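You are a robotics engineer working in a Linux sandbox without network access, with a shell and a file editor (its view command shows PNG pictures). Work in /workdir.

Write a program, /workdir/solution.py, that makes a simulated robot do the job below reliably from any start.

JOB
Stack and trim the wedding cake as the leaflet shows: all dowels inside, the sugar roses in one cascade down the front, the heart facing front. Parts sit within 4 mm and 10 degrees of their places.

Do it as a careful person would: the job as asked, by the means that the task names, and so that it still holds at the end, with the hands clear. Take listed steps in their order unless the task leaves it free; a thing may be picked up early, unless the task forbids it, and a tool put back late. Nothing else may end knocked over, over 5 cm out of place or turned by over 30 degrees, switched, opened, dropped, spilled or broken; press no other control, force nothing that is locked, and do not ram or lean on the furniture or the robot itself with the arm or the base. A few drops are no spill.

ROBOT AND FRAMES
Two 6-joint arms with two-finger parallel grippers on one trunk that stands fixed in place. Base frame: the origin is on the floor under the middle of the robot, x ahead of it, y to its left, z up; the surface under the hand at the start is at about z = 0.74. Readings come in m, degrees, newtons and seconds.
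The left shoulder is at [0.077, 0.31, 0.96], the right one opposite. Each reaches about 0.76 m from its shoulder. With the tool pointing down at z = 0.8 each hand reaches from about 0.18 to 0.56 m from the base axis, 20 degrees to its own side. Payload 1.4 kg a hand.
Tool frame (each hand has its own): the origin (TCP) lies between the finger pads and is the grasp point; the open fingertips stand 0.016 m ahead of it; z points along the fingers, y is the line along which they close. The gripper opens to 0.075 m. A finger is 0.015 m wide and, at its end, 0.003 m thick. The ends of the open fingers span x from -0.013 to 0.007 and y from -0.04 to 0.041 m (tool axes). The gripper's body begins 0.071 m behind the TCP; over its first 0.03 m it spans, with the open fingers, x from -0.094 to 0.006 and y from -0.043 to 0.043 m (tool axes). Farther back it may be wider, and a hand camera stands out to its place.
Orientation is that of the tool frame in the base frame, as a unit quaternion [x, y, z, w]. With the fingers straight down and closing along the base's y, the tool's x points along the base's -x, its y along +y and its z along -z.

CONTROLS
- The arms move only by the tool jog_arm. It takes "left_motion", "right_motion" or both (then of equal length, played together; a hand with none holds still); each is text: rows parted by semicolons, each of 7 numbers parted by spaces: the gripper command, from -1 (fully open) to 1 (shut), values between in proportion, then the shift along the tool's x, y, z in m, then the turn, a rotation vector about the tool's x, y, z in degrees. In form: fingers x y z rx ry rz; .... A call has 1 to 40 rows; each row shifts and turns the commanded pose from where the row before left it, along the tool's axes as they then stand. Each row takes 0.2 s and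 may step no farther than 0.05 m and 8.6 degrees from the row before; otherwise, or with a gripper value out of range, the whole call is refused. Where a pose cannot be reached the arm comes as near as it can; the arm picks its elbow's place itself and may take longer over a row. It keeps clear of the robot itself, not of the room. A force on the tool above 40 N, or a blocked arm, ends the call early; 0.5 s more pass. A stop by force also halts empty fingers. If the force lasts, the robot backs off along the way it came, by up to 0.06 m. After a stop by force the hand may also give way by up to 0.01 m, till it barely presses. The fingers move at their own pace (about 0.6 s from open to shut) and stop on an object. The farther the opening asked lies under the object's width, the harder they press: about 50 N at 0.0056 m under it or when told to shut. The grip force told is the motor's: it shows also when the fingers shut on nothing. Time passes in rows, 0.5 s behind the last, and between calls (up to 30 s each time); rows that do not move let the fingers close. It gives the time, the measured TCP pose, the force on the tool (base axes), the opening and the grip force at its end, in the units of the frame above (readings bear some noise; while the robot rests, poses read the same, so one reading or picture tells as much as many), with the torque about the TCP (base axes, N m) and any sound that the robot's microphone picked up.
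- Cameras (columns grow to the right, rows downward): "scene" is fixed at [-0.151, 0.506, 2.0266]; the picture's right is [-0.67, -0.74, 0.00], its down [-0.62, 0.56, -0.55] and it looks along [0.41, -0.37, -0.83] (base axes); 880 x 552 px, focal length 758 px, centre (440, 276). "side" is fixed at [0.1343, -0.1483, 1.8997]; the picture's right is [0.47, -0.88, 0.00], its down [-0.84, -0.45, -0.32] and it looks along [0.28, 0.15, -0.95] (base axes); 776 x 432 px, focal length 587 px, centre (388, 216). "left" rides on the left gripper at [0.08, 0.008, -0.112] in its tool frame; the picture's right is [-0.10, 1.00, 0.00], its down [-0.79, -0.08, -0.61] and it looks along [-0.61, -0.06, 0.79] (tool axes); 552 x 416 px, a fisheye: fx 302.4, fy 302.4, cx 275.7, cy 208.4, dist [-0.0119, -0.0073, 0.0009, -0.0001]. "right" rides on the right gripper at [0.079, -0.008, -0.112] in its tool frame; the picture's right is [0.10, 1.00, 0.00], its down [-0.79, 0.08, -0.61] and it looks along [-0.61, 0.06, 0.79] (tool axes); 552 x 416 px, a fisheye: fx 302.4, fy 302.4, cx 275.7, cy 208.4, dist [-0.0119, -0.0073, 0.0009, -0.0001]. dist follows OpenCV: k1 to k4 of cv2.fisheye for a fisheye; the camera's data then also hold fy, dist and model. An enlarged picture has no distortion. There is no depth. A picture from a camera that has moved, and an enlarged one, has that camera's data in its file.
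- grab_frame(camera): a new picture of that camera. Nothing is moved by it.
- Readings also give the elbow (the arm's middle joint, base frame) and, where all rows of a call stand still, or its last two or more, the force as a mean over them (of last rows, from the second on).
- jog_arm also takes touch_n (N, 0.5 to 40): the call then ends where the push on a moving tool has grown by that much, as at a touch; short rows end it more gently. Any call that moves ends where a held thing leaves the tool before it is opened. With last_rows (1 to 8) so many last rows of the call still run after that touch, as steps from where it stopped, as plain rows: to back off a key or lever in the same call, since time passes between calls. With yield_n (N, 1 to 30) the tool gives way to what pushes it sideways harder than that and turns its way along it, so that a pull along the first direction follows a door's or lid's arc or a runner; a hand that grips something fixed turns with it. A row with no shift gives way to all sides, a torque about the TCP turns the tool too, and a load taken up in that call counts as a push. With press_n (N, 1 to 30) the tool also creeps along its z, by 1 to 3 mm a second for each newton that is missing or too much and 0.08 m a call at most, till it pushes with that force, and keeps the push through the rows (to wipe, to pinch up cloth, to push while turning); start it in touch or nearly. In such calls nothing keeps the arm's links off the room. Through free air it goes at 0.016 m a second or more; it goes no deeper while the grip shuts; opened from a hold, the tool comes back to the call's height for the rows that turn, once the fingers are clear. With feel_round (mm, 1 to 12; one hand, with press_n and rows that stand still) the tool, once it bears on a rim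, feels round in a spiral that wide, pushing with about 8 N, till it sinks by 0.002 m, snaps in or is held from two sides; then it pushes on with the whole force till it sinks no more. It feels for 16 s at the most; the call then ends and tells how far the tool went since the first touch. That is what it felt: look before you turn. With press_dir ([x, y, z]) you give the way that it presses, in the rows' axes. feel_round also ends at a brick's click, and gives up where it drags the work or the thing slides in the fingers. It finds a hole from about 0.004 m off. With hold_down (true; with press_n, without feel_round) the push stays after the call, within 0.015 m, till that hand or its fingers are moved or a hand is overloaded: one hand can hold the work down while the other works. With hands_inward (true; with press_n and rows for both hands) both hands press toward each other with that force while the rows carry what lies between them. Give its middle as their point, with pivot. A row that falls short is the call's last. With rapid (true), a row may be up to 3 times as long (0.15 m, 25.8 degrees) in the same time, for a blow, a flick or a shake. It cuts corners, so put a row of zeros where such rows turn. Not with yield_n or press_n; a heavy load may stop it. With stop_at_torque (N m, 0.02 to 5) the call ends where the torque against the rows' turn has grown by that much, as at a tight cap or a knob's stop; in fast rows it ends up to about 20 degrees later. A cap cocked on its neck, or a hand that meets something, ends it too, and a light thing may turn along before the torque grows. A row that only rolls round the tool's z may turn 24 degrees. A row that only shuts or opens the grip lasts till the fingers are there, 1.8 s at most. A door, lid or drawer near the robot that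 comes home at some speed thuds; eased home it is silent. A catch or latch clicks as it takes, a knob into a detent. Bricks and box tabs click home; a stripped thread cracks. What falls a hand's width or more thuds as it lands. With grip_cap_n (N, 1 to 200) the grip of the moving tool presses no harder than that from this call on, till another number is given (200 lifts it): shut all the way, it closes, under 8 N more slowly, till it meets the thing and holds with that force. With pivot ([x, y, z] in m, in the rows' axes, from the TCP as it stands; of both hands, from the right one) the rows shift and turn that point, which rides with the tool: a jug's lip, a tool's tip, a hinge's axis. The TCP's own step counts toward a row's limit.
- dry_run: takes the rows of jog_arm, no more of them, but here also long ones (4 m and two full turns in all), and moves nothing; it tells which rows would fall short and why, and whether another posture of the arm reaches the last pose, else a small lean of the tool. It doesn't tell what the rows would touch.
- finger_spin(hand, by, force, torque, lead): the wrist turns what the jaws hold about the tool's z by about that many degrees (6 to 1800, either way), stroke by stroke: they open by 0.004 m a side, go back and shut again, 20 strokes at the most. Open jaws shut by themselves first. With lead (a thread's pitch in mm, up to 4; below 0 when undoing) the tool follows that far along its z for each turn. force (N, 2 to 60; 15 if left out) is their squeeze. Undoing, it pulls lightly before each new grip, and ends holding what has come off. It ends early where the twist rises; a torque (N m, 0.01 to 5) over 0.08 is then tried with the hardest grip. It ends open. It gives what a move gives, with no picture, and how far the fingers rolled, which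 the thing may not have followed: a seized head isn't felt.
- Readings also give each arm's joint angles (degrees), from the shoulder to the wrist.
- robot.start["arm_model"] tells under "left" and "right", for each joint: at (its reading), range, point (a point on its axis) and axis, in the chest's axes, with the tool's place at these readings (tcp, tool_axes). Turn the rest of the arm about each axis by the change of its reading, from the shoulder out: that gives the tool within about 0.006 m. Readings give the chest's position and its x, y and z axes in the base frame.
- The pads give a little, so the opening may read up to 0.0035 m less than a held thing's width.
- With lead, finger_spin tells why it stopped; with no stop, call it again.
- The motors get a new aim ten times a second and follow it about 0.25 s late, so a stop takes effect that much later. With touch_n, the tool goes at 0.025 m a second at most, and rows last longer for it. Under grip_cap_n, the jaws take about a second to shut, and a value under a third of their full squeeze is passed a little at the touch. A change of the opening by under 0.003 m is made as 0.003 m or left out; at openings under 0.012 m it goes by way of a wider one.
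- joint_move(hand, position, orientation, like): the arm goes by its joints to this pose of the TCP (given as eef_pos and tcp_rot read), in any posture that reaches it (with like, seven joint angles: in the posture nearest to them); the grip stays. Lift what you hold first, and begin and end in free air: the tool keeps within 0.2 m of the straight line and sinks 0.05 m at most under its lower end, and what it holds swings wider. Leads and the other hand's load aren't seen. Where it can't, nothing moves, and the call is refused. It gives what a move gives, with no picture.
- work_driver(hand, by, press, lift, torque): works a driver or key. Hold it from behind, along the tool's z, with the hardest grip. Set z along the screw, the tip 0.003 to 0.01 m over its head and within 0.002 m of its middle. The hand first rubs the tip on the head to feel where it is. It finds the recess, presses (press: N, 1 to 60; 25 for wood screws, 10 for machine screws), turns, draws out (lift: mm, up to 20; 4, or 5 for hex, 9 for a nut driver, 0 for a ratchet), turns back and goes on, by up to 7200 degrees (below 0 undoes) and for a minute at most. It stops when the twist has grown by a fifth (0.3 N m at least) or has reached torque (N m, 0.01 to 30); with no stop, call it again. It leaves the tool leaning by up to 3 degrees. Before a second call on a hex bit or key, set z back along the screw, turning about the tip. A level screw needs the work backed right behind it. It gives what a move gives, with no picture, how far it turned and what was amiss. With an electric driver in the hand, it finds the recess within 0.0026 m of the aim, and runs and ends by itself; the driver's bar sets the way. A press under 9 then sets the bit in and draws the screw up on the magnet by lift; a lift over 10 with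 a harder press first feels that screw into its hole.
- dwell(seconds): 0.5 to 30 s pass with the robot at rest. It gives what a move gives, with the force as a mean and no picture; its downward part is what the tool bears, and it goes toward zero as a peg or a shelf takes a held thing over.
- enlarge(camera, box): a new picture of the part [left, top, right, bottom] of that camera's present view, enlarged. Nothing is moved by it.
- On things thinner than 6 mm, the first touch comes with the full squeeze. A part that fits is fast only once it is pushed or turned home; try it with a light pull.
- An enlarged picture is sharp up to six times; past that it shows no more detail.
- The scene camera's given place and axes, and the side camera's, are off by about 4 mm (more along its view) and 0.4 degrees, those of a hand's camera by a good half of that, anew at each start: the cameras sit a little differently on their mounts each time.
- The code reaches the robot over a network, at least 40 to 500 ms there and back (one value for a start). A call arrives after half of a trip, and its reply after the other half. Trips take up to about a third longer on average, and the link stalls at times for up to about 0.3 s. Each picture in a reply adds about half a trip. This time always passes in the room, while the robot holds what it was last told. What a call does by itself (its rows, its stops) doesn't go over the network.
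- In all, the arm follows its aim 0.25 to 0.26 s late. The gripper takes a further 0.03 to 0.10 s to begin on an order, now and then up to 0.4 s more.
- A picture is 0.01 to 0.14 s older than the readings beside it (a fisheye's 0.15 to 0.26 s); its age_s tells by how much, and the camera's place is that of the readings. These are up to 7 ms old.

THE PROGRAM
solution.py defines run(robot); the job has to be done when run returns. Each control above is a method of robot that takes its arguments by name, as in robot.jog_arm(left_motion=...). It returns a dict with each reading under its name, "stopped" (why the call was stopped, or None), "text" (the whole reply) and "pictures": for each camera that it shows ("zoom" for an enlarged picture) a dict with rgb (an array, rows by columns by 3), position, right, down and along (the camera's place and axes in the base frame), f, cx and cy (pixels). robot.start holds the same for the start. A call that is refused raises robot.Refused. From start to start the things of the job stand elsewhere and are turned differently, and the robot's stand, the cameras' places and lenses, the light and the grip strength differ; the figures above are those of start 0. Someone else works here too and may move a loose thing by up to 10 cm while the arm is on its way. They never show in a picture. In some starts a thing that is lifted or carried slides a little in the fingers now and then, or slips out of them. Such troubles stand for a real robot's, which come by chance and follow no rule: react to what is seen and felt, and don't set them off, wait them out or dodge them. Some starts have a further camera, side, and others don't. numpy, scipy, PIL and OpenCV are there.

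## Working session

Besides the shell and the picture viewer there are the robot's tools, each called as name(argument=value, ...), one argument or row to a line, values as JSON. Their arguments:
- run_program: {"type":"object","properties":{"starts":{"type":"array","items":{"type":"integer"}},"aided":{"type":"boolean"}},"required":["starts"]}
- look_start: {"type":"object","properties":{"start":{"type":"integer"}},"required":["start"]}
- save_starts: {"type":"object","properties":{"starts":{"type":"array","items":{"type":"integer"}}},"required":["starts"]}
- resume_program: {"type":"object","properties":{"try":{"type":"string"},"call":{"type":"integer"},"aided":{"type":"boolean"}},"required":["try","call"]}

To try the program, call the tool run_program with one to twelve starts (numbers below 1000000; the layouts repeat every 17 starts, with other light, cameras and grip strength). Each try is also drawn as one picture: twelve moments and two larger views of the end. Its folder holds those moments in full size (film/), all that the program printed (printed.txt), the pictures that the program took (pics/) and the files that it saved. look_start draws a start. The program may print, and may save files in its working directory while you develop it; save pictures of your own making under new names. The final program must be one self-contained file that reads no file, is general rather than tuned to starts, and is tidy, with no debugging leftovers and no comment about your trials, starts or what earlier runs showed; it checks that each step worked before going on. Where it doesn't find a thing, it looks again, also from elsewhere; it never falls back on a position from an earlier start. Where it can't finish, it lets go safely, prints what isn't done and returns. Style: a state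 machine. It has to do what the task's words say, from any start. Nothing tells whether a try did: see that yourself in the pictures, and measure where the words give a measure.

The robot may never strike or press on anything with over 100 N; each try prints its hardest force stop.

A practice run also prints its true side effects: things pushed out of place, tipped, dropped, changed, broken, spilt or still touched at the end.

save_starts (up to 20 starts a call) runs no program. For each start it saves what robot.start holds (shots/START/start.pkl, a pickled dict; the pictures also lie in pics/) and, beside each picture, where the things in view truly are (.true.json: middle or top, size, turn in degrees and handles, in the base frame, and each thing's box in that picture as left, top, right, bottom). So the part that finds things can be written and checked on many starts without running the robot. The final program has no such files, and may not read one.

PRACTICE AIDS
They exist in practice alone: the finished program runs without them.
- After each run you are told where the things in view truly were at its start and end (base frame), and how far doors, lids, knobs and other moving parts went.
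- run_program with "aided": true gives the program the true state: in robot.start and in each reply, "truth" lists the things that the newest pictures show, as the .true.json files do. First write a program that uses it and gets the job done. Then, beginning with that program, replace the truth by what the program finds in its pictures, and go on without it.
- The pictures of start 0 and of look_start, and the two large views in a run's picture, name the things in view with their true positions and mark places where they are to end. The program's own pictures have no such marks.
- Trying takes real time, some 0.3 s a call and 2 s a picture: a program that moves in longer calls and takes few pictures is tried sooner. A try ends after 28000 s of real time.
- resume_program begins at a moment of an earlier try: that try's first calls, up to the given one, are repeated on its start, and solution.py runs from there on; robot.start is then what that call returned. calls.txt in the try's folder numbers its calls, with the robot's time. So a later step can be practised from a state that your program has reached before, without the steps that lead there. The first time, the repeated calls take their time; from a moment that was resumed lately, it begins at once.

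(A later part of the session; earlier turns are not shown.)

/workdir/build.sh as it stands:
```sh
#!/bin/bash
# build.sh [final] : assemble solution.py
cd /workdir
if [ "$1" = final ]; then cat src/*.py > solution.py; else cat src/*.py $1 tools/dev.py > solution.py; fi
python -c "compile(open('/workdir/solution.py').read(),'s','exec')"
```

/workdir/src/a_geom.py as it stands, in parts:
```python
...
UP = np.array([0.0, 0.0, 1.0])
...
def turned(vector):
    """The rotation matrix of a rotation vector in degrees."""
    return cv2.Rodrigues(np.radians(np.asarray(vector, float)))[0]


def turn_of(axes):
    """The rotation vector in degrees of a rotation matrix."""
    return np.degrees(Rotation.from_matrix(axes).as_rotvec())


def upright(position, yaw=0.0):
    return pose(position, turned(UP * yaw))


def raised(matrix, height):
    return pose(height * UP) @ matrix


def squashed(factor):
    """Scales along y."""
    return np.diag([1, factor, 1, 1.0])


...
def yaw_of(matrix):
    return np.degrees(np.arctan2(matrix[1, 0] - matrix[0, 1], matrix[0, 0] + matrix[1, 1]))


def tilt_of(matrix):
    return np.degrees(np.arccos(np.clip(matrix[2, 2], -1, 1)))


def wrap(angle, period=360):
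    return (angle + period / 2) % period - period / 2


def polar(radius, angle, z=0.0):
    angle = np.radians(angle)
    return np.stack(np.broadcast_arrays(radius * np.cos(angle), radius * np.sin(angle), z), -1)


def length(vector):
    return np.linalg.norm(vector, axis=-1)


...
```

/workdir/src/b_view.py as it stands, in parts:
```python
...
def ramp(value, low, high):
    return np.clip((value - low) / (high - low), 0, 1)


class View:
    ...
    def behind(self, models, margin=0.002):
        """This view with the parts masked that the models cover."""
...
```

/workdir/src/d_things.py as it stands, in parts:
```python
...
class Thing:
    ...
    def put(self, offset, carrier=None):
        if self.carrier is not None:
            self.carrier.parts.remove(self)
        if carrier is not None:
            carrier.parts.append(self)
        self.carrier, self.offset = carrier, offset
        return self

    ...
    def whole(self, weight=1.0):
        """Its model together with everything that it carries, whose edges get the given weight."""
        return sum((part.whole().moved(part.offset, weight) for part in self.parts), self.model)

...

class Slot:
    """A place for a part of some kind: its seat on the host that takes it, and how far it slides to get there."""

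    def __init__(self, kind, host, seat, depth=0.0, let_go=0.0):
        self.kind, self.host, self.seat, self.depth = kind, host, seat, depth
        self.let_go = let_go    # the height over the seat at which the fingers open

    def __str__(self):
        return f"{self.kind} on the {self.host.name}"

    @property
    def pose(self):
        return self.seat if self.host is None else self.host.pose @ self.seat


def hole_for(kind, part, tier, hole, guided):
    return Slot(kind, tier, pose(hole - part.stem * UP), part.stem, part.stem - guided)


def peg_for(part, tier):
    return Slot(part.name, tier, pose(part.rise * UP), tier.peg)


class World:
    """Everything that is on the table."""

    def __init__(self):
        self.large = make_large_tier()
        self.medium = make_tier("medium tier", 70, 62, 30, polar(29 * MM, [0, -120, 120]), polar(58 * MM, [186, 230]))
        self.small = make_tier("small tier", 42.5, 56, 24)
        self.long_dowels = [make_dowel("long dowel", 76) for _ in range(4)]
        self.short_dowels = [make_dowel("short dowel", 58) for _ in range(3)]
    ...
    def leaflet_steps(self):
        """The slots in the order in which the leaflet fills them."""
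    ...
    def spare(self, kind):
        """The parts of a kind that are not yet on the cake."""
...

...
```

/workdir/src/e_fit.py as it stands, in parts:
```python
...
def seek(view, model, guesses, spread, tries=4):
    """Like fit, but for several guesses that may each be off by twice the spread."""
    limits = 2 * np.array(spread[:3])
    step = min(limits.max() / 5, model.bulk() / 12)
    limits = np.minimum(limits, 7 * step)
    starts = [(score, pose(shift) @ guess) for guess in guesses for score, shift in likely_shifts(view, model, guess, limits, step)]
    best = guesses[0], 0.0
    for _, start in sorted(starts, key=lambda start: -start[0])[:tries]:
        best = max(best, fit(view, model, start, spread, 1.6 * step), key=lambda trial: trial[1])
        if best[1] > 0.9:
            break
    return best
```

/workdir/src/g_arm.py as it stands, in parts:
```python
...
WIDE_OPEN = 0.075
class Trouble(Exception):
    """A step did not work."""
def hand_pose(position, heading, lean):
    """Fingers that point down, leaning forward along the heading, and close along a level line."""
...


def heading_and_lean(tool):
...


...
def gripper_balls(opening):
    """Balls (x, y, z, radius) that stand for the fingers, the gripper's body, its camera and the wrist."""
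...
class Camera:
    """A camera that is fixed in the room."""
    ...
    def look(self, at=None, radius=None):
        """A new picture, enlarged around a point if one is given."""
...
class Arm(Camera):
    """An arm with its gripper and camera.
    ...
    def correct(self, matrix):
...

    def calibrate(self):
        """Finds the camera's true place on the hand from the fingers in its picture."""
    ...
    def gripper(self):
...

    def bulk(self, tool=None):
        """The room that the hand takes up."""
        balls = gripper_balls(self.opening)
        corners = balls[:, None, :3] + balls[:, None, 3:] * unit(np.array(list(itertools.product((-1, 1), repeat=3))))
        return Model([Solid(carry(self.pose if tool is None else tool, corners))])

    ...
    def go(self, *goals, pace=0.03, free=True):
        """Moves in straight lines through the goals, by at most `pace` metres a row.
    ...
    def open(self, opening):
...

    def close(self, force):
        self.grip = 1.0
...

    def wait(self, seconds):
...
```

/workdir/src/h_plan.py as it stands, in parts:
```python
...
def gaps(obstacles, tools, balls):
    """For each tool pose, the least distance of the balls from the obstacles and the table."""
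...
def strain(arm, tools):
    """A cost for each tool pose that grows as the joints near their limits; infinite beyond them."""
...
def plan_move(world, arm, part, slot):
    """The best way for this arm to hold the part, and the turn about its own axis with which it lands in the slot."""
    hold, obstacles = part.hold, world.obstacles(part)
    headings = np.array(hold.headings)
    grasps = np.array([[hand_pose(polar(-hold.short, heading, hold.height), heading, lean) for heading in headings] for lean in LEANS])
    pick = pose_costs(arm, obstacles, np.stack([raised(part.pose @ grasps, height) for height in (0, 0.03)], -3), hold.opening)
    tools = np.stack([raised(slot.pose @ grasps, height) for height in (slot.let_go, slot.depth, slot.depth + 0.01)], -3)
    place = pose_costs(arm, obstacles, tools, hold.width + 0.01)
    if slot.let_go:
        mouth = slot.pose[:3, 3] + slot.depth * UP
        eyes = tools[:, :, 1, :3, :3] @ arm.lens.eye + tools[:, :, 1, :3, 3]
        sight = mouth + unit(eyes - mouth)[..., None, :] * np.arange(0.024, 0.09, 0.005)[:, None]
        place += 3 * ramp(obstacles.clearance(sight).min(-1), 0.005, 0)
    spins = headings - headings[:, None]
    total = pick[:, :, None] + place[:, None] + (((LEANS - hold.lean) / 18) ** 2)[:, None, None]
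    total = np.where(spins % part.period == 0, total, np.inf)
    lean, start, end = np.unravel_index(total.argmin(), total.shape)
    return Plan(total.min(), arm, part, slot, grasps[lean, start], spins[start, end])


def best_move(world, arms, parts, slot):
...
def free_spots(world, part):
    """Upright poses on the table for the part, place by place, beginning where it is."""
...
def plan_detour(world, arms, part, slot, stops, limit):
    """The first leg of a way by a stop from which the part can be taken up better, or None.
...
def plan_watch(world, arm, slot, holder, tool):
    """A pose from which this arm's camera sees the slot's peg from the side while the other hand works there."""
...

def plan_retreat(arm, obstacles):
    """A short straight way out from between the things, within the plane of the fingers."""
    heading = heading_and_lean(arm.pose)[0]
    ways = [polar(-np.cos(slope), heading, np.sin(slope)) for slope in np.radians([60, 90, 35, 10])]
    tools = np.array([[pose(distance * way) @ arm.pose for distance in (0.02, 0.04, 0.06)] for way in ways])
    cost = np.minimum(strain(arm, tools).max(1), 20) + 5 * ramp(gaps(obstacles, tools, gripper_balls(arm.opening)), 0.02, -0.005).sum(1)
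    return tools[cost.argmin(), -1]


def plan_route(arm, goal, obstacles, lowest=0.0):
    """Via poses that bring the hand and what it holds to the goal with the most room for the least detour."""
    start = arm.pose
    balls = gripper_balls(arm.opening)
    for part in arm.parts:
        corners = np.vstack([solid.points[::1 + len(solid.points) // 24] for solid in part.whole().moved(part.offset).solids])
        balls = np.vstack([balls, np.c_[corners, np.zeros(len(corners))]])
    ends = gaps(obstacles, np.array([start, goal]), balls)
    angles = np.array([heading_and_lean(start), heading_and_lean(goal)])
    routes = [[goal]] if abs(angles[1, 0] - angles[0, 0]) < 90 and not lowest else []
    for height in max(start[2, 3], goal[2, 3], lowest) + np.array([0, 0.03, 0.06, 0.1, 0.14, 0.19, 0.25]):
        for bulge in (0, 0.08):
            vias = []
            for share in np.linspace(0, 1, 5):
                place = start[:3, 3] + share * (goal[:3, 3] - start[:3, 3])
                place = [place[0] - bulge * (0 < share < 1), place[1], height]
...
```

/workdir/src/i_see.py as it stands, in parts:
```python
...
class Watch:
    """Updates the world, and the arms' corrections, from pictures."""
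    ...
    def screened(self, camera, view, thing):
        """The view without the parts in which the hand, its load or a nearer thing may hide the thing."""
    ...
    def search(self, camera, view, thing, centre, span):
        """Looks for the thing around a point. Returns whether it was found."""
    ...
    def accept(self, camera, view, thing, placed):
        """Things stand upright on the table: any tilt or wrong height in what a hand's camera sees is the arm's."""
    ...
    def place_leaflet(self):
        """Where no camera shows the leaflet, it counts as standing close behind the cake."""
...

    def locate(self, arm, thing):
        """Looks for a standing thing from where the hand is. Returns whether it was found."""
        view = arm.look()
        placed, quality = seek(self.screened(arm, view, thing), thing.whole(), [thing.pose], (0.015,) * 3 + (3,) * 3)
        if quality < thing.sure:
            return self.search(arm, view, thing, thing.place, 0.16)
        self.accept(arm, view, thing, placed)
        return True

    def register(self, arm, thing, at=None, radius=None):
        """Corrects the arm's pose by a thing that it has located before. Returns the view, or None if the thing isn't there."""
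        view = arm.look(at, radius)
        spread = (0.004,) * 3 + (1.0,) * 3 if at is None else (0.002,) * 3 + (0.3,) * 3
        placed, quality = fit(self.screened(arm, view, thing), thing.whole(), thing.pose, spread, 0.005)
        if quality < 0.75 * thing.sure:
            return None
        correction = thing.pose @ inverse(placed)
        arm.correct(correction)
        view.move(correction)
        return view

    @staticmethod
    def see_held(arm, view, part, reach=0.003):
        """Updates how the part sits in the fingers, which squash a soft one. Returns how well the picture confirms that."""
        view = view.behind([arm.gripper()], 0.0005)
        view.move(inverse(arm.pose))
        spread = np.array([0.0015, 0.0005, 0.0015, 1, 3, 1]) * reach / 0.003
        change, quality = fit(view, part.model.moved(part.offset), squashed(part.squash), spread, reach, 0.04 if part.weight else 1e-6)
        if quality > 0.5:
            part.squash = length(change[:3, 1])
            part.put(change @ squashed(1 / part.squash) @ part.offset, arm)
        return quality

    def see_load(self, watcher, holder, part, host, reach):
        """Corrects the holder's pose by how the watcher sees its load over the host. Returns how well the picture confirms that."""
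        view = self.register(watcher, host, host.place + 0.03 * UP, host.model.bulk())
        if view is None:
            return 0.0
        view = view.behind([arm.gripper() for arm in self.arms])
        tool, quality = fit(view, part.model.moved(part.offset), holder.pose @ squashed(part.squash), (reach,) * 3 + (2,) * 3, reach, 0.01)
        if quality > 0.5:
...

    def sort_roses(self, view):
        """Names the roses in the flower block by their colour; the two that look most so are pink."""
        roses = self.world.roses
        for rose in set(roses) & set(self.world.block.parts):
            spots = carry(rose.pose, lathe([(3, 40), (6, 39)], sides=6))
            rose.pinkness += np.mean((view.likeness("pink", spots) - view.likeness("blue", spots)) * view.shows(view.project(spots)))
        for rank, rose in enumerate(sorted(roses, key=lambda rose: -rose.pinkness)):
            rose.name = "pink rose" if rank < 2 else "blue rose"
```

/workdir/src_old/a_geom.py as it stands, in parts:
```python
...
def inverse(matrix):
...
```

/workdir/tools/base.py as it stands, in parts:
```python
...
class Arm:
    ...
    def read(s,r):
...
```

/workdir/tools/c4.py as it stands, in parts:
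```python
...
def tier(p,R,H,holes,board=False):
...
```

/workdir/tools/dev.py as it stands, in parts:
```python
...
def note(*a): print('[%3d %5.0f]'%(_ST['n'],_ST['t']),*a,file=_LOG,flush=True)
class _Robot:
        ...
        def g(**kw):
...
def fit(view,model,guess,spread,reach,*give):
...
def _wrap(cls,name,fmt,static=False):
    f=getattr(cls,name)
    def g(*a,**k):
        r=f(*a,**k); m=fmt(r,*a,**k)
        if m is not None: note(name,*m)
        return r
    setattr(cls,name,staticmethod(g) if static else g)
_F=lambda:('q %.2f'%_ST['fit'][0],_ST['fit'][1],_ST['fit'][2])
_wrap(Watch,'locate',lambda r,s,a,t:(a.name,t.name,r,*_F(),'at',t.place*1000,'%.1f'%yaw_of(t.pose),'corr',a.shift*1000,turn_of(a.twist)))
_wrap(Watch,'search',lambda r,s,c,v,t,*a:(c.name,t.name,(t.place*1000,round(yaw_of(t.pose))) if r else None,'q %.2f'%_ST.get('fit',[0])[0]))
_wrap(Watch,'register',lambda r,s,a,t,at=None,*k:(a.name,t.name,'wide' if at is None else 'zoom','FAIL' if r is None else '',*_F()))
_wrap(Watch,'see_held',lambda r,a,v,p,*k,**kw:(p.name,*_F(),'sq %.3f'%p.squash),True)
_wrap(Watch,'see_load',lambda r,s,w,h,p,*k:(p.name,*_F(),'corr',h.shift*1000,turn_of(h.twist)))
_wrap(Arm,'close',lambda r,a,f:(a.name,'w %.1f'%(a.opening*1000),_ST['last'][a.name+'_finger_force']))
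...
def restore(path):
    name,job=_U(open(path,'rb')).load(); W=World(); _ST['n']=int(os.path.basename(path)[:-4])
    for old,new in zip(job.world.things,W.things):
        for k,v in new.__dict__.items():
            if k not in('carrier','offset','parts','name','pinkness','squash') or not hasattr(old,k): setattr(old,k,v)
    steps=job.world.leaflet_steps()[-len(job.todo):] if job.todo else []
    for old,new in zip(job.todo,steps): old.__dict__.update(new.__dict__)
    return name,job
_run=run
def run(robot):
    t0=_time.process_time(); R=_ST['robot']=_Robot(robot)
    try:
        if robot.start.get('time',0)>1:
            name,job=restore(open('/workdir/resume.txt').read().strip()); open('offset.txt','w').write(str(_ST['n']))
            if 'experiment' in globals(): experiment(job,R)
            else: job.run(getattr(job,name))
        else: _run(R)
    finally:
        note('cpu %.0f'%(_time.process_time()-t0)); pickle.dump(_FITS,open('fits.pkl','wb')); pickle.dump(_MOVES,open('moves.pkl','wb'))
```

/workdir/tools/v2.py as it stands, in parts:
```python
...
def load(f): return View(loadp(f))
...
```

```bash
cd /workdir && cut -c1-170 runs/024_start6/log.txt | grep -v "register" | head -64
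```

```text
[259     0] ===== approach
[260   274]   go left 1 [ 270.  440. 1040.] [-25.  15.] err [ 2.3 -0.4 -2.5] 0.4 w 29.8
[261   277]   go right 1 [ 377.  -360.7  857.5] [-52.8  28. ] err [1.3 0.2 0.7] 0.3 w 75.0
[262   277] locate right small tier True q 0.94 [-5.5  6.7  8.5] [ 0.7 -0.  -0. ] at [ 371.5 -364.5  796. ] -7.9 corr [-3.   0.8 -1.9] [ 0.5  1.3 -0. ]
[262   277] ===== grip
[264   280]   go right 1 [ 371.5 -364.5  833.5] [-52.9  28. ] err [ 0.1 -0.1  0.2] 0.2 w 33.6
[266   281]   go right 1 [ 371.5 -364.5  815.5] [-52.9  28. ] err [ 0.5 -0.3  1.1] 0.2 w 33.6
[267   281] grasp miss [-4.1 -0.1 -6.6]
[268   282]   go right 1 [ 371.5 -364.5  808.5] [-52.9  28. ] err [ 1.2 -0.5  3.1] 0.4 w 33.6
[269   282] grasp miss [-2.9  1.1 -4.2]
[270   284]   go right 1 [ 371.5 -364.5  808.5] [-52.9  28. ] err [ 2.6 -0.7  3.5] 0.5 w 33.6
[271   284] grasp miss [-3.8  2.1 -4. ]
[272   285]   go right 1 [ 371.5 -364.5  808.5] [-52.9  28. ] err [ 2.2 -1.6  3.3] 0.8 w 33.6
[273   285] grasp miss [-4.9  1.5 -2.9]
[274   286]   go right 1 [ 371.5 -364.5  808.5] [-52.9  28. ] err [ 2.8 -1.5  2. ] 0.8 w 33.6
[275   286] grasp miss [-4.9  1.  -2.8]
[276   288]   go right 1 [ 371.5 -364.5  808.5] [-52.9  28. ] err [ 2.  -1.7  2. ] 0.7 w 33.6
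[277   288] grasp miss [-4.3  0.7 -2.9]
[278   290] close right w 16.8 4.7
[279   292] w 17.0
[280   294]   go right 1 [ 379.  -366.7  847.1] [-53.2  29.7] err [0.6 1.2 0.1] 0.7 w 15.7 F [ 1.1 -0.2 -4.9]
[281   294] see_held small tier q 0.96 [-2.6 -0.2  3.5] [-0.7 -0.6  0.4] sq 0.929
[281   294] ===== carry
[282   300]   go right 6 [ 398.3  -41.2 1045.7] [45.  29.1] err [-1.6 -1.8 -5. ] 1.1 w 15.0
[284   305]   go left 1 [ 285.8   77.4 1037.5] [-50.  45.] err [ 0.3  1.5 -0.3] 0.5 w 74.7
[285   305] locate left large tier True q 0.93 [-0.6  0.5 -0.7] [-0.4  0.7  1.1] at [396.7 -42.7 850. ] 0.4 corr [  1.4  15.4 -12.3] [-0.3  3.9  1.4]
[286   305] see_held small tier q 0.93 [0.1 0.1 0.6] [-0.3 -1.7  0.4] sq 0.896
[287   305] see_load small tier q 0.29 [-2.  -0.8 -4. ] [-0.3  0.5 -0. ] corr [-2.1  2.7  9. ] [0.4 1.5 0.3]
[287   305] ===== align
[288   306]   go right 1 [ 398.2  -41.3 1033.3] [45.2 27.4] err [ 1.1  0.7 -1.8] 0.6 w 15.2
[289   306] see_held small tier q 0.90 [-0.2 -0.1 -0.8] [0.1 2.5 0.3] sq 0.900
[290   306] see_load small tier q 0.32 [-1.7  0.  -1. ] [-0.5  0.5  0.1] corr [-2.1  2.7  9. ] [0.4 1.5 0.3]
[290   306] miss [-1.5 -1.2 11.1] tilt 2.2 yaw -0.1
[291   308]   go right 1 [ 398.3  -41.2 1024.5] [45.5 29.9] err [-0.1 -0.2  9.8] 1.0 w 15.0
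[292   308] see_held small tier q 0.91 [-0.3  0.  -0.1] [0.1 2.1 0.4] sq 0.895
[293   308] see_load small tier q 0.30 [-1.9 -0.  -3.6] [-0.6  0.4  0.2] corr [-2.1  2.7  9. ] [0.4 1.5 0.3]
[293   308] miss [-0.9 -1.2 14.1] tilt 1.1 yaw -0.3
[294   310]   go right 1 [ 399.2  -40.2 1024.2] [45.6 30.9] err [3.  2.3 7.4] 1.7 w 15.2
[295   310] see_held small tier q 0.89 [-0.5 -0.  -0.5] [0.2 4.7 0.3] sq 0.900
[296   310] see_load small tier q 0.32 [-1.1  0.4 -2.6] [-0.5  0.5  0.4] corr [-2.1  2.7  9. ] [0.4 1.5 0.3]
[296   310] miss [ 0.5 -0.9 12.4] tilt 4.2 yaw -1.0
[297   312]   go right 1 [ 398.2  -41.3 1023.5] [46.2 36.7] err [-1.2  1.5  5.9] 0.8 w 15.0
[298   312] see_held small tier q 0.90 [-0.7  0.1 -1.4] [ 1.2 -0.1 -0.6] sq 0.910
[299   312] see_load small tier q 0.29 [-2.5 -0.1 -2.1] [-0.5  0.4  0.3] corr [-2.1  2.7  9. ] [0.4 1.5 0.3]
[299   312] miss [ 0.4  1.2 11.5] tilt 1.4 yaw -0.0
[300   314]   go right 1 [ 398.4  -41.2 1022. ] [46.5 36.6] err [ 2.9  5.4 -0.7] 1.2 w 15.0
[301   314] see_held small tier q 0.54 [-1.4 -0.  -1.6] [-0.3  2.8  0.3] sq 0.972
[302   314] see_load small tier q 0.32 [-2.3 -0.6  2.8] [-0.3  1.3  0.2] corr [-2.1  2.7  9. ] [0.4 1.5 0.3]
[302   314] miss [1.1 4.  5.5] tilt 1.8 yaw 0.5
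[303   316]   go right 1 [ 398.3  -41.2 1019.8] [46.5 39.4] err [0.8 1.1 4.4] 1.0 w 10.6
[304   316] see_held small tier q 0.84 [ 0.5 -0.3 -1.2] [ 0.  -1.2 -0.3] sq 0.905
[305   316] see_load small tier q 0.29 [-1.9 -0.9 -0.2] [ 0.   1.2 -0.2] corr [-2.1  2.7  9. ] [0.4 1.5 0.3]
[305   316] miss [2.3 2.  9. ] tilt 2.2 yaw 0.2
[306   317]   go right 1 [ 398.8  -40.1 1019.2] [46.3 38.3] err [4.3 3.2 1.9] 0.8 w 9.8
[307   317] see_held small tier q 0.83 [-0.1  0.2 -0.3] [-0.9  2.8  0.5] sq 0.835
[308   317] see_load small tier q 0.31 [-1.3 -0.1  1.6] [-0.7  0.9  0.1] corr [-2.1  2.7  9. ] [0.4 1.5 0.3]
[308   317] miss [1.5 2.2 6.3] tilt 2.2 yaw 0.2
[309   319]   go right 1 [ 399.1  -40.2 1019. ] [46.1 41.1] err [0.7 1.  3.2] 0.9 w 9.8
[310   319] see_held small tier q 0.84 [-0.3  0.1 -0.3] [0.2 1.3 0.2] sq 0.831
[311   319] see_load small tier q 0.31 [-1.4  0.7  0.5] [-0.7  0.8 -0.1] corr [-2.1  2.7  9. ] [0.4 1.5 0.3]
[311   319] miss [0.3 0.6 7.6] tilt 0.4 yaw -0.2
[312   320]   go right 1 [ 399.5  -39.9 1018.6] [46.2 42. ] err [1.2 0.1 3.3] 0.6 w 9.8
[313   320] see_held small tier q 0.83 [-0.2  0.1  0.1] [0.  1.2 0.2] sq 0.831
[314   320] see_load small tier q 0.31 [-1.2  0.7  0.4] [-0.4  0.7 -0.3] corr [-2.1  2.7  9. ] [0.4 1.5 0.3]
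```

View /workdir/runs/024_start6/film.png

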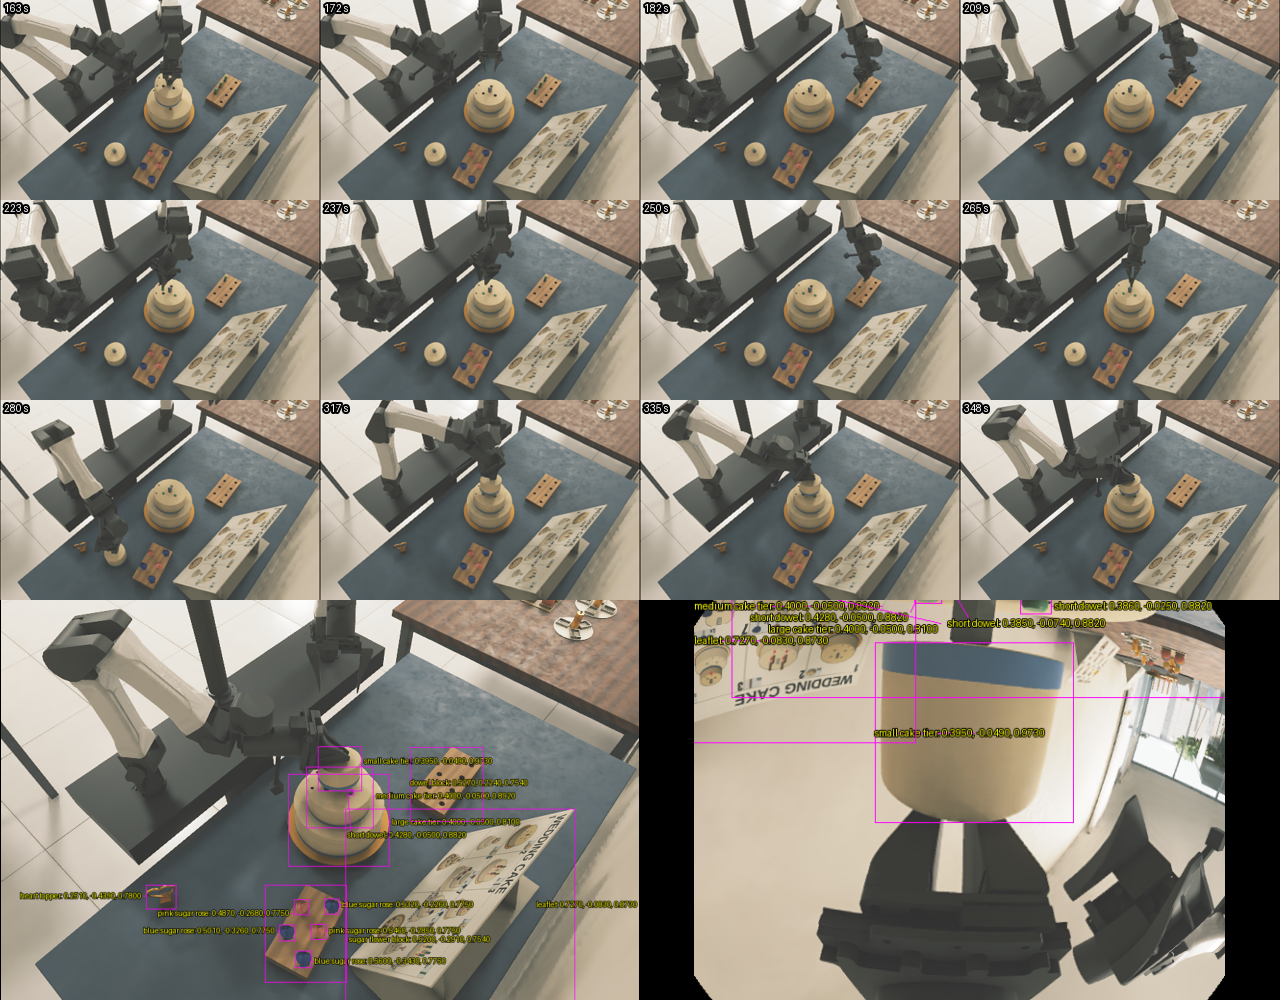

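```bash
cd /workdir && grep -h "STOP\|SOUND" runs/*/log.txt | cut -c13-140 | sed 's/[0-9.]\+/N/g' | sort | uniq -c | sort -rn | head; grep -rh "stopped" runs/*/printed.txt 2>/dev/null | cut -c1-200 | sed 's/[0-9.]\+/N/g' | sort | uniq -c | sort -rn | head; python tools/ov.py 023_start6 4 400 196 197 227 228 258 259 287 290
```

```text
      2 RESYNC stopped in row N (right hand): the held thing left the tool; the commanded pose is now the measured one [ N -N  N]
      1 {'stopped': None, 'text': 'left hand would fall short: row N (row N: the arm is stretched; short by N m and N degrees; no clear posture reaches the last pose from here)', 'left hand would fall s
      1 taken ['stopped', 'text', 'taken', 'truth', 'pictures']
      1 chest axes: [[N, N, N], [N, N, N], [N, N, N]] ['stopped', 'text', 'time', 'left_eef_pos', 'left_tcp_rot', 'left_force', 'left_torque', 'left_grip_width', 'left_finger_force', 'left_j
      1 RESYNC stopped in row N (right hand): the held thing left the tool; the commanded pose is now the measured one [-N  N -N]
      1 RESYNC stopped in row N (left hand): the held thing left the tool; the commanded pose is now the measured one [N N N]
      1 RESYNC stopped in row N (left hand): the held thing left the tool; the commanded pose is now the measured one [-N  N -N]
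      1 RESYNC stopped in row N (left hand): the held thing left the tool; the commanded pose is now the measured one [-N  N  -N ]
      1 RESYNC stopped in row N (left hand): the held thing left the tool; the commanded pose is now the measured one [-N  N   N]
      1 RESYNC stopped in row N (left hand): the held thing left the tool; the commanded pose is now the measured one [ N -N  N]
```

View /workdir/my/m1.png

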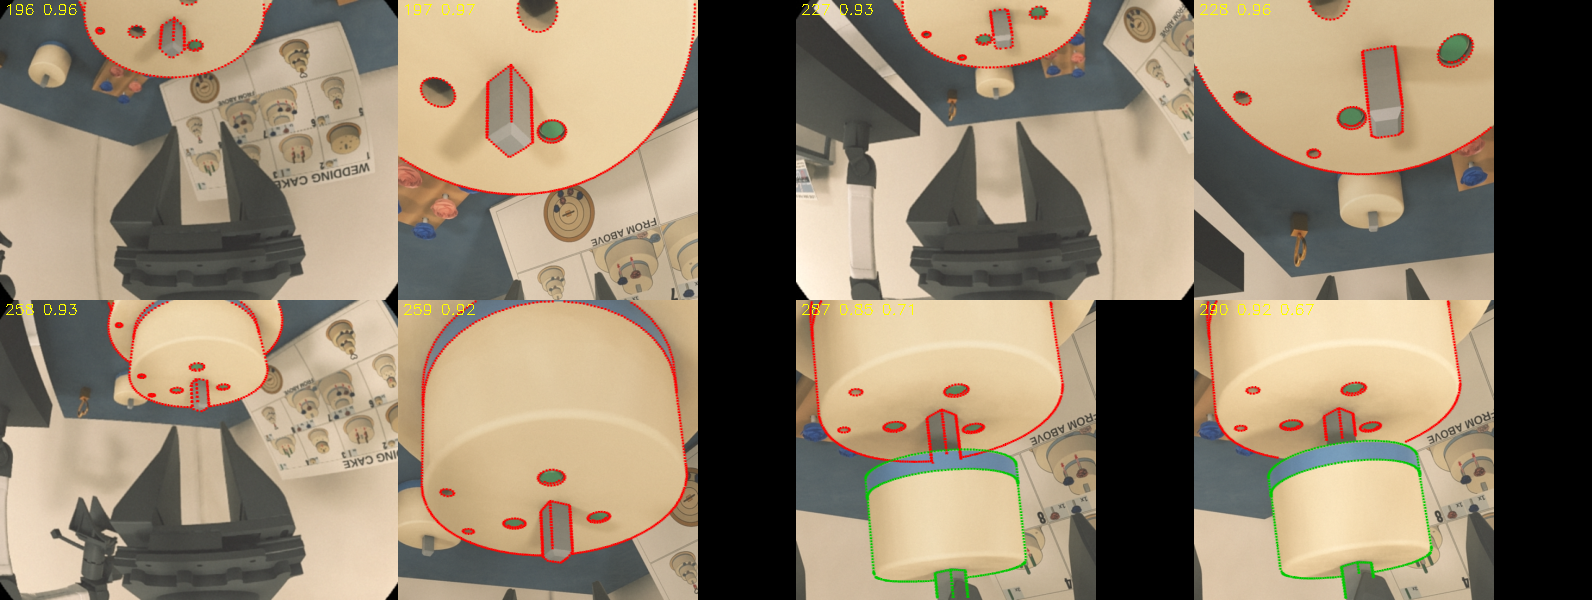

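```bash
cd /workdir && cp -r src src_old/v20 2>/dev/null; python - <<'EOF'
s=open('src/d_things.py').read()
old=s[s.index("class Slot:"):s.index("class World:")]
new='''class Slot:
    """A place for a part of some kind: its seat on the host that takes it, and how far it slides to get there."""

    def __init__(self, kind, host, seat, depth=0.0, let_go=0.0, is_hole=False):
        self.kind, self.host, self.seat, self.depth, self.is_hole = kind, host, seat, depth, is_hole
        self.let_go = let_go    # the height over the seat at which the fingers open

    def __str__(self):
        return f"{self.kind} on the {self.host.name}"

    @property
    def pose(self):
        return self.seat if self.host is None else self.host.pose @ self.seat


def hole_for(kind, part, tier, hole, guided):
    return Slot(kind, tier, pose(hole - part.stem * UP), part.stem, part.stem - guided, True)


def peg_for(part, tier):
    """The grip narrows a soft tier's socket, so that it takes only the peg's tip till the fingers ease."""
    return Slot(part.name, tier, pose(part.rise * UP), tier.peg, tier.peg - 0.003 if part.weight else 0.001)


'''
s=s.replace(old,new)
open('src/d_things.py','w').write(s)

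s=open('src/h_plan.py').read()
s=s.replace("    if slot.let_go:\n","    if slot.is_hole:\n")
s=s.replace('''def plan_retreat(arm, obstacles):''','''def plan_standoff(arm, goal, obstacles):
    """A pose near the goal with room for the error of an arm that has not yet seen where it is."""
    shifts = np.array([polar(aside, heading, up) for aside in (0, 0.02, 0.04, 0.07) for heading in range(0, 360, 45) for up in (0, 0.02, 0.04)])
    tools = np.array([pose(shift) @ goal for shift in shifts])
    cost = np.minimum(strain(arm, tools), 20) / 2 + 10 * ramp(gaps(obstacles, tools, arm.balls()), 0.026, 0) + 25 * length(shifts)
    return tools[cost.argmin()]


def plan_retreat(arm, obstacles):''')
s=s.replace('''    start = arm.pose
    balls = gripper_balls(arm.opening)
    for part in arm.parts:
        corners = np.vstack([solid.points[::1 + len(solid.points) // 24] for solid in part.whole().moved(part.offset).solids])
        balls = np.vstack([balls, np.c_[corners, np.zeros(len(corners))]])
''','''    start, balls = arm.pose, arm.balls()
''')
s=s.replace("ramp(gaps(obstacles, tools, gripper_balls(arm.opening)), 0.02, -0.005)","ramp(gaps(obstacles, tools, arm.balls()), 0.02, -0.005)")
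open('src/h_plan.py','w').write(s)

s=open('src/g_arm.py').read()
s=s.replace('''    def bulk(self, tool=None):''','''    def balls(self):
        """The hand and what it holds, in the tool's frame."""
        corners = [point for part in self.parts for solid in part.whole().moved(part.offset).solids
                   for point in solid.points[::1 + len(solid.points) // 24]]
        return np.vstack([gripper_balls(self.opening), *([*corner, 0] for corner in corners)])

    def bulk(self, tool=None):''')
open('src/g_arm.py','w').write(s)

s=open('src/e_fit.py').read()
s=s.replace('''    best = guesses[0], 0.0
''','''    best = guesses[0], 0.0
''')
open('src/e_fit.py','w').write(s)

s=open('src/i_see.py').read()
old=s[s.index("    def locate(self"):s.index("    def sort_roses")]
new='''    def locate(self, arm, thing):
        """Finds a standing thing from where the hand is, also if it has been moved."""
        view = arm.look()
        placed, quality = seek(self.screened(arm, view, thing), thing.whole(), [thing.pose], (0.015,) * 3 + (3,) * 3)
        if quality > thing.sure:
            self.accept(arm, view, thing, placed)
        elif not self.search(arm, view, thing, thing.place, 0.16):
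            raise Trouble(f"the {thing.name} is not where it was")

    def register(self, arm, thing, at=None, radius=None):
        """Corrects the arm's pose by a thing that it has just located, enlarged around a point if one is given."""
        view = arm.look(at, radius)
        spread = (0.004,) * 3 + (1.0,) * 3 if at is None else (0.002,) * 3 + (0.3,) * 3
        placed, quality = fit(self.screened(arm, view, thing), thing.whole(), thing.pose, spread, 0.005)
        if quality < 0.75 * thing.sure:
            raise Trouble(f"the {thing.name} is not in sight")
        correction = thing.pose @ inverse(placed)
        arm.correct(correction)
        view.move(correction)
        return view

    @staticmethod
    def see_held(arm, part, view=None):
        """Updates how the part sits in the fingers, which squash a soft one. Without a view, it may have slid far."""
        anew = view is None
        view = (arm.look() if anew else view).behind([arm.gripper()], 0.0005)
        view.move(inverse(arm.pose))
        model, guess = part.model.moved(part.offset), squashed(part.squash)
        if anew:
            pivots = [pose(axes=turned([0, angle, 0])) @ guess for angle in (0, -6, 6, -12, 12, -20, 20, -30, 30)]
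            guess = seek(view, model, pivots, (0.006, 0.0005, 0.006, 1, 5, 1))[0]
        change, quality = fit(view, model, guess, (0.0015, 0.0005, 0.0015, 1, 3, 1), 0.003, 0.04 if part.weight else 1e-6)
        if quality > 0.7 * part.sure:
            part.squash = length(change[:3, 1])
            part.put(change @ squashed(1 / part.squash) @ part.offset, arm)
        elif anew:
            raise Trouble(f"the {part.name} is not seen in the fingers")
        else:
            Watch.see_held(arm, part)

    def see_load(self, watcher, holder, part, host, anew=False):
        """Corrects the holder's pose by how the watcher sees its load over the host."""
        view = self.register(watcher, host, host.place + 0.03 * UP, host.model.bulk())
        view = view.behind([arm.gripper() for arm in self.arms])
        model, guess = part.model.moved(part.offset), holder.pose @ squashed(part.squash)
        if anew:
            guess = seek(view, model, [guess], (0.014,) * 3 + (2,) * 3)[0]
        tool, quality = fit(view, model, guess, (0.005,) * 3 + (2,) * 3, 0.005, 0.01)
        if quality < 0.7 * part.sure:
            raise Trouble(f"the {part.name} is not seen over the {host.name}")
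        holder.correct(tool @ squashed(1 / length(tool[:3, 1])) @ inverse(holder.pose))

    def height_in(self, arm, part, slot):
        """How high a part that was let go stands over its seat; None if it is not seen there."""
        self.register(arm, slot.host.base)
        view = self.register(arm, slot.host, carry(slot.pose, slot.depth * UP), max(0.06, 1.2 * part.model.bulk()))
        view, trials = view.behind([arm.gripper() for arm in self.arms]), []
        for height in np.arange(0, slot.depth + 0.004, 0.004):
            guess = raised(slot.pose, height)
            model = part.model + slot.host.model.moved(inverse(guess) @ slot.host.pose, 0)
            trials.append(fit(view, model, guess, (0.0005, 0.0005, 0.002, 0.5, 0.5, 2), 0.003, 0.01 if part.weight else 1e-6))
        placed, quality = max(trials, key=lambda trial: trial[1])
        note('heights', np.array([t[1] for t in trials[:9]]) * 10, 'best %.2f at %.1f yaw %.1f' % (quality, 1000 * (placed[2, 3] - slot.pose[2, 3]), wrap(yaw_of(placed) - yaw_of(slot.pose))))
        return placed[2, 3] - slot.pose[2, 3] if quality > 0.7 * part.sure else None

'''
s=s.replace(old,new)
open('src/i_see.py','w').write(s)

s=open('tools/dev.py').read()
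s=s.replace("""    def g(*a,**k):
        r=f(*a,**k); m=fmt(r,*a,**k)
""","""    def g(*a,**k):
        try: r=f(*a,**k)
        except Trouble as e: note(name,'TROUBLE',e,*_F()); raise
        m=fmt(r,*a,**k)
""")
s=s.replace("lambda r,s,a,t:(a.name,t.name,r,*_F()","lambda r,s,a,t:(a.name,t.name,*_F()")
s=s.replace("'FAIL' if r is None else '',","")
s=s.replace("lambda r,a,v,p,*k,**kw:(p.name,*_F(),'sq %.3f'%p.squash)","lambda r,a,p,*k,**kw:(p.name,*_F(),'sq %.3f'%p.squash,'off',(inverse(p.offset)[:3,3])*1000,'lean %.1f'%(180-tilt_of(p.offset)))")
s=s.replace("lambda r,s,w,h,p,*k:(p.name","lambda r,s,w,h,p,*k,**kw:(p.name")
s=s.replace("_run=run\n","_print=print\ndef print(*a,**k):\n    if 'file' not in k: note('PRINT',*a)\n    _print(*a,**k)\n_run=run\n")
open('tools/dev.py','w').write(s)
EOF
cat > src/j_work.py <<'EOF'
# ----------------------------------------------------------------------------------------------
# The work
# ----------------------------------------------------------------------------------------------
class Job:
    """A state machine: each state is a method that does one step, checks it and returns the next state."""

    def __init__(self, robot):
        self.robot, self.world = robot, World()
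        self.arms = [Arm(robot, "left"), Arm(robot, "right")]
        fixed = [Camera(robot, name) for name in ("scene", "side") if name in robot.start["pictures"]]
        self.watch = Watch(self.world, fixed, self.arms)
        self.todo = self.world.leaflet_steps()
        self.arm = self.part = self.slot = self.grasp = self.spin = None
        self.setbacks = 0

    def run(self, state):
        while state is not None:
            try:
                state = state()
            except (Trouble, self.robot.Refused) as trouble:
                print(f"In step '{state.__name__}': {trouble}.")
                self.setbacks += 1
                state = self.recover if self.setbacks < 2 else self.give_up

    # Moves

    def other(self, arm):
        return self.arms[1 - self.arms.index(arm)]

    def obstacles(self, arm):
        other = self.other(arm)
        return sum((part.placed() for part in other.parts), self.world.obstacles() + other.bulk())

    @staticmethod
    def move(arm, *goals, **options):
        """Returns whether the arm went all the way."""
        stopped = arm.go(*goals, **options) or ""
        for part in arm.parts:
            if arm.opening < 0.5 * part.hold.width:
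                raise Trouble(f"the {part.name} has slipped out of the fingers")
        if "force" in stopped or "block" in stopped:
            raise Trouble(f"the {arm.name} arm has met something")
        return not stopped

    def travel(self, arm, goal, pace=0.035, lowest=0.0):
        for _ in range(3):
            if self.move(arm, *plan_route(arm, goal, self.obstacles(arm), lowest), pace=pace):
                return
        raise Trouble(f"the {arm.name} arm does not get there")

    def near(self, arm, goal):
        self.travel(arm, plan_standoff(arm, goal, self.obstacles(arm)))

    def rest(self, arm, lowest=0.0):
        side = np.sign(arm.root[1])
        goal = hand_pose([0.27, 0.44 * side, 1.04], -25 * side, 15)
        if length(goal[:3, 3] - arm.pose[:3, 3]) > 0.02:
            self.travel(arm, goal, lowest=lowest)

    def tool_over(self, height):
        """The tool pose that holds the part so high over its seat."""
        return raised(self.slot.pose @ upright((0, 0, 0), self.spin), height) @ inverse(self.part.offset)

    def steer(self, height, **options):
        """Brings the part's foot so high over the slot's mouth; a small turn is not worth the play that it stirs up."""
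        goal = self.tool_over(self.slot.depth + height)
        if length(turn_of(goal[:3, :3].T @ self.arm.pose[:3, :3])) < 1.3:
            goal = pose(carry(goal @ self.part.offset, -self.part.rise * UP) - self.part.foot) @ self.arm.pose
        self.move(self.arm, goal, **options)

    def miss(self):
        """Looks how far the part's foot is from the slot's mouth. A tier hides that from the hand that holds it."""
        arm, part, slot = self.arm, self.part, self.slot
        if part.weight:
            self.watch.see_held(arm, part, arm.look())
            self.watch.see_load(self.other(arm), arm, part, slot.host)
        else:
            view = self.watch.register(arm, slot.host, part.foot + 0.25 * part.height * UP, max(0.7 * part.height, 0.05))
            self.watch.see_held(arm, part, view)
        miss = part.foot - carry(slot.pose, (slot.depth - part.rise) * UP)
        note('miss', miss * 1000, 'tilt %.1f yaw %.1f' % (tilt_of(part.pose), wrap(yaw_of(part.pose) - yaw_of(slot.pose) - self.spin)))
        return miss

    # States

    def survey(self):
        world = self.world
        for arm in self.arms:
            arm.calibrate()
        missing = self.watch.survey([world.large, world.medium, world.small, world.rack, world.block, world.heart])
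        for arm in self.arms:
            self.rest(arm, 1.02)
        missing = self.watch.survey(missing)
        self.watch.place_leaflet()
        note('missing', [m.name for m in missing], world.leaflet.place * 1000, [r.name for r in world.roses])
        return self.choose

    def choose(self):
        if not self.todo:
            return self.finish
        world, slot = self.world, self.todo[0]
        plan = best_move(world, self.arms, world.spare(slot.kind), slot)
        if plan.cost > 3 and "dowel" not in slot.kind:
            alike = [later for later in self.todo[1:] if (later.kind, later.host) == (slot.kind, slot.host)]
            stops = [alike] if slot.is_hole else free_spots(world, plan.part)
            plan = plan_detour(world, self.arms, plan.part, slot, stops, min(plan.cost - 1.5, 20)) or plan
        cost, self.arm, self.part, self.slot, self.grasp, self.spin = plan
        note('plan', self.slot.kind, self.slot is slot, self.arm.name, '%.1f' % cost, np.array(heading_and_lean(self.part.pose @ self.grasp)), self.spin)
        if np.isinf(cost):
            raise Trouble(f"no arm reaches the {slot}")
        return self.approach

    def approach(self):
        arm, part = self.arm, self.part
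        self.rest(self.other(arm))
        expected = part.pose
        self.near(arm, raised(part.pose @ self.grasp, part.height - part.rise - part.hold.height + 0.045))
        self.watch.locate(arm, part.base)
        moved = length(part.place - expected[:3, 3]) > 0.025 or abs(wrap(yaw_of(part.pose) - yaw_of(expected))) > 12
        return self.choose if moved or part.name != self.slot.kind else self.grip

    def grip(self):
        arm, part = self.arm, self.part
        goal = part.pose @ self.grasp
        arm.open(part.hold.opening)
        self.travel(arm, raised(goal, 0.025), 0.02)
        self.watch.register(arm, part.base)
        for tries, height in enumerate((0.007, 0, 0, 0, 0, 0, 0)):
            self.move(arm, raised(goal, height), pace=0.01)
            self.watch.register(arm, part.base)
            miss = (inverse(goal) @ arm.pose)[:3, 3]
            note('grasp miss', miss * 1000)
            if np.all(abs(miss) < np.array([0.002, 0.0013, 0.002]) + 0.0002 * tries):
                break
        else:
            raise Trouble(f"the fingers do not get around the {part.name}")
        arm.close(part.hold.force)
        if part.weight:
            arm.wait(2)
        if arm.opening < 0.7 * part.hold.width:
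            raise Trouble(f"the fingers have missed the {part.name}")
        offset = inverse(arm.pose) @ part.pose
        offset[1, 3] -= (offset @ self.grasp)[1, 3]
        part.put(offset, arm)
        arm.load, part.squash = part.weight, arm.opening / 0.017 if part.weight else 1.0
        self.move(arm, raised(arm.pose, 0.012 if self.slot.host is None else 0.03), pace=0.01, free=False)
        self.watch.see_held(arm, part)
        return self.set_down if self.slot.host is None else self.carry

    def set_down(self):
        arm = self.arm
        if length(self.slot.pose[:3, 3] - self.part.place) > 0.03:
            self.travel(arm, self.tool_over(0.02))
        else:
            turn = heading_and_lean(self.tool_over(0))[0] - heading_and_lean(arm.pose)[0]
            self.move(arm, *[self.part.pose @ upright((0, 0, 0), share * turn) @ inverse(self.part.offset) for share in (1 / 3, 2 / 3)],
                      self.tool_over(0.012))
        arm.load = 0.0
        self.move(arm, self.tool_over(-0.002), pace=0.005, free=False)
        return self.release

    def carry(self):
        arm, part, slot = self.arm, self.part, self.slot
        self.near(arm, self.tool_over(slot.depth + 0.025))
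        self.watch.see_held(arm, part)
        if part.weight:
            watcher = self.other(arm)
            watcher.open(WIDE_OPEN)
            self.travel(watcher, plan_watch(self.world, watcher, slot, arm, self.tool_over(slot.depth))[0])
            self.watch.locate(watcher, slot.host.base)
            self.watch.see_load(watcher, arm, part, slot.host, anew=True)
        else:
            self.watch.locate(arm, slot.host.base)
        self.travel(arm, self.tool_over(slot.depth + 0.012), 0.015)
        if not part.weight:
            self.watch.register(arm, slot.host.base)
        self.miss()
        return self.align

    def align(self):
        for tries in range(10):
            self.steer(0.004, pace=0.006)
            miss = self.miss()
            if length(miss[:2]) < (0.0008 if self.slot.is_hole else 0.0012) + 0.00015 * tries and miss[2] < 0.007:
                return self.enter
        raise Trouble(f"the {self.part.name} does not come to rest over its place")

    def enter(self):
        way_in = min(0.008, self.slot.depth - self.slot.let_go)
        self.steer(-way_in, pace=0.004, free=False)
        miss = self.miss()
        if miss[2] < -0.4 * way_in and length(miss[:2]) < 0.0015 + 0.2 * way_in:
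            return self.release if self.part.weight else self.seat
        self.steer(0.008, pace=0.006, free=False)
        self.miss()
        return self.align

    def seat(self):
        self.steer(self.slot.let_go - self.slot.depth, pace=0.005, free=False)
        self.miss()
        return self.release

    def release(self):
        arm, part, slot = self.arm, self.part, self.slot
        if part.weight and slot.host is not None:
            arm.open(arm.opening + 0.0005)
        arm.open(max(part.hold.width + 0.009, 0.03) if slot.is_hole else part.hold.opening)
        part.put(slot.seat, slot.host)
        arm.load, part.squash = 0.0, 1.0
        self.move(arm, plan_retreat(arm, self.obstacles(arm)), pace=0.015)
        return self.check

    def check(self):
        arm, part, slot = self.arm, self.part, self.slot
        if slot.host is None:
            self.watch.locate(arm, part)
            return self.choose
        self.watch.height_in(self.other(arm) if part.weight else arm, part, slot)
        if slot is self.todo[0]:
            self.todo.pop(0)
            self.setbacks = 0
        return self.choose

    def recover(self):
        raise Trouble("dev")

    def give_up(self):
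        print("Not done: " + ", ".join(map(str, self.todo)) + ".")

    def finish(self):
        for arm in self.arms:
            self.rest(arm)


def run(robot):
    job = Job(robot)
    job.run(job.survey)
EOF
./build.sh
```

```text
(no output)
```

```bash
cd /workdir && python - <<'EOF'
s=open('tools/dev.py').read()
s=s.replace("    return name,job\n","    for k,v in Job(_ST['robot0']).__dict__.items():\n        if not hasattr(job,k): setattr(job,k,v)\n    job.robot=_ST['robot']\n    return name,job\n")
s=s.replace("R=_ST['robot']=_Robot(robot)","R=_ST['robot']=_Robot(robot); _ST['robot0']=types.SimpleNamespace(start=pickle.load(open(glob.glob('/workdir/shots/*/start.pkl')[0],'rb')))")
open('tools/dev.py','w').write(s)
EOF
./build.sh; echo /workdir/runs/023_start6/ck/255.pkl > resume.txt; ls shots | head -3
```

```text
0
1
10
```

resume_program(
  try="023_start6",
  call=255,
)

```text
start 6: the program ran to its end; ended at 451 s after 173 calls; force stops 0; side effects: sugar rose is still touched; picture: runs/025_start6/film.png
truly, at the start (base frame, m): long dowel middle [0.549, 0.301, 0.786], turned -86.0 degrees; long dowel middle [0.552, 0.251, 0.786], turned -86.0 degrees; long dowel middle [0.556, 0.201, 0.786], turned -86.0 degrees; long dowel middle [0.559, 0.151, 0.786], turned -86.0 degrees; medium cake tier middle [0.324, 0.238, 0.786], turned -18.0 degrees; short dowel middle [0.501, 0.272, 0.777], turned -86.0 degrees; short dowel middle [0.504, 0.223, 0.777], turned -86.0 degrees; short dowel middle [0.507, 0.173, 0.777], turned -86.0 degrees; small cake tier middle [0.374, -0.364, 0.78], turned 82.0 degrees; blue sugar rose middle [0.532, -0.226, 0.775], turned -76.0 degrees; pink sugar rose middle [0.546, -0.285, 0.775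], turned -76.0 degrees; blue sugar rose middle [0.56, -0.343, 0.775], turned -76.0 degrees; pink sugar rose middle [0.487, -0.268, 0.775], turned -76.0 degrees; blue sugar rose middle [0.501, -0.326, 0.775], turned -76.0 degrees; heart topper middle [0.251, -0.439, 0.78], turned 58.0 degrees; sugar flower block middle [0.52, -0.291, 0.754], turned -76.0 degrees
truly, at the end (base frame, m): medium cake tier middle [0.4, -0.05, 0.896], turned -91.0 degrees; short dowel middle [0.386, -0.025, 0.883], turned -136.0 degrees; short dowel middle [0.428, -0.05, 0.883], turned -108.0 degrees; short dowel middle [0.385, -0.074, 0.883], turned -167.0 degrees; small cake tier middle [0.4, -0.05, 0.952], turned 178.0 degrees; blue sugar rose middle [0.532, -0.227, 0.775], turned -77.0 degrees; pink sugar rose middle [0.343, -0.055, 0.915], turned -71.0 degrees; blue sugar rose middle [0.351, 0.023, 0.847], turned -111.0 degrees; pink sugar rose middle [0.321, -0.012, 0.847], turned -99.0 degrees; blue sugar rose middle [0.312, -0.056, 0.847], turned -71.0 degrees; heart topper middle [0.251, -0.439, 0.78], turned 58.0 degrees; large cake tier middle [0.4, -0.05, 0.81], turned -90.0 degrees; sugar flower block middle [0.519, -0.291, 0.754], turned -77.0 degrees; dowel block middle [0.527, 0.224, 0.754], turned -87.0 degrees; leaflet middle [0.727, -0.083, 0.873], turned -93.0 degrees
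In step 'seat': the pink rose is not seen in the fingers.
In step 'recover': dev.
Not done: pink rose on the medium tier, blue rose on the medium tier, heart on the small tier.
```

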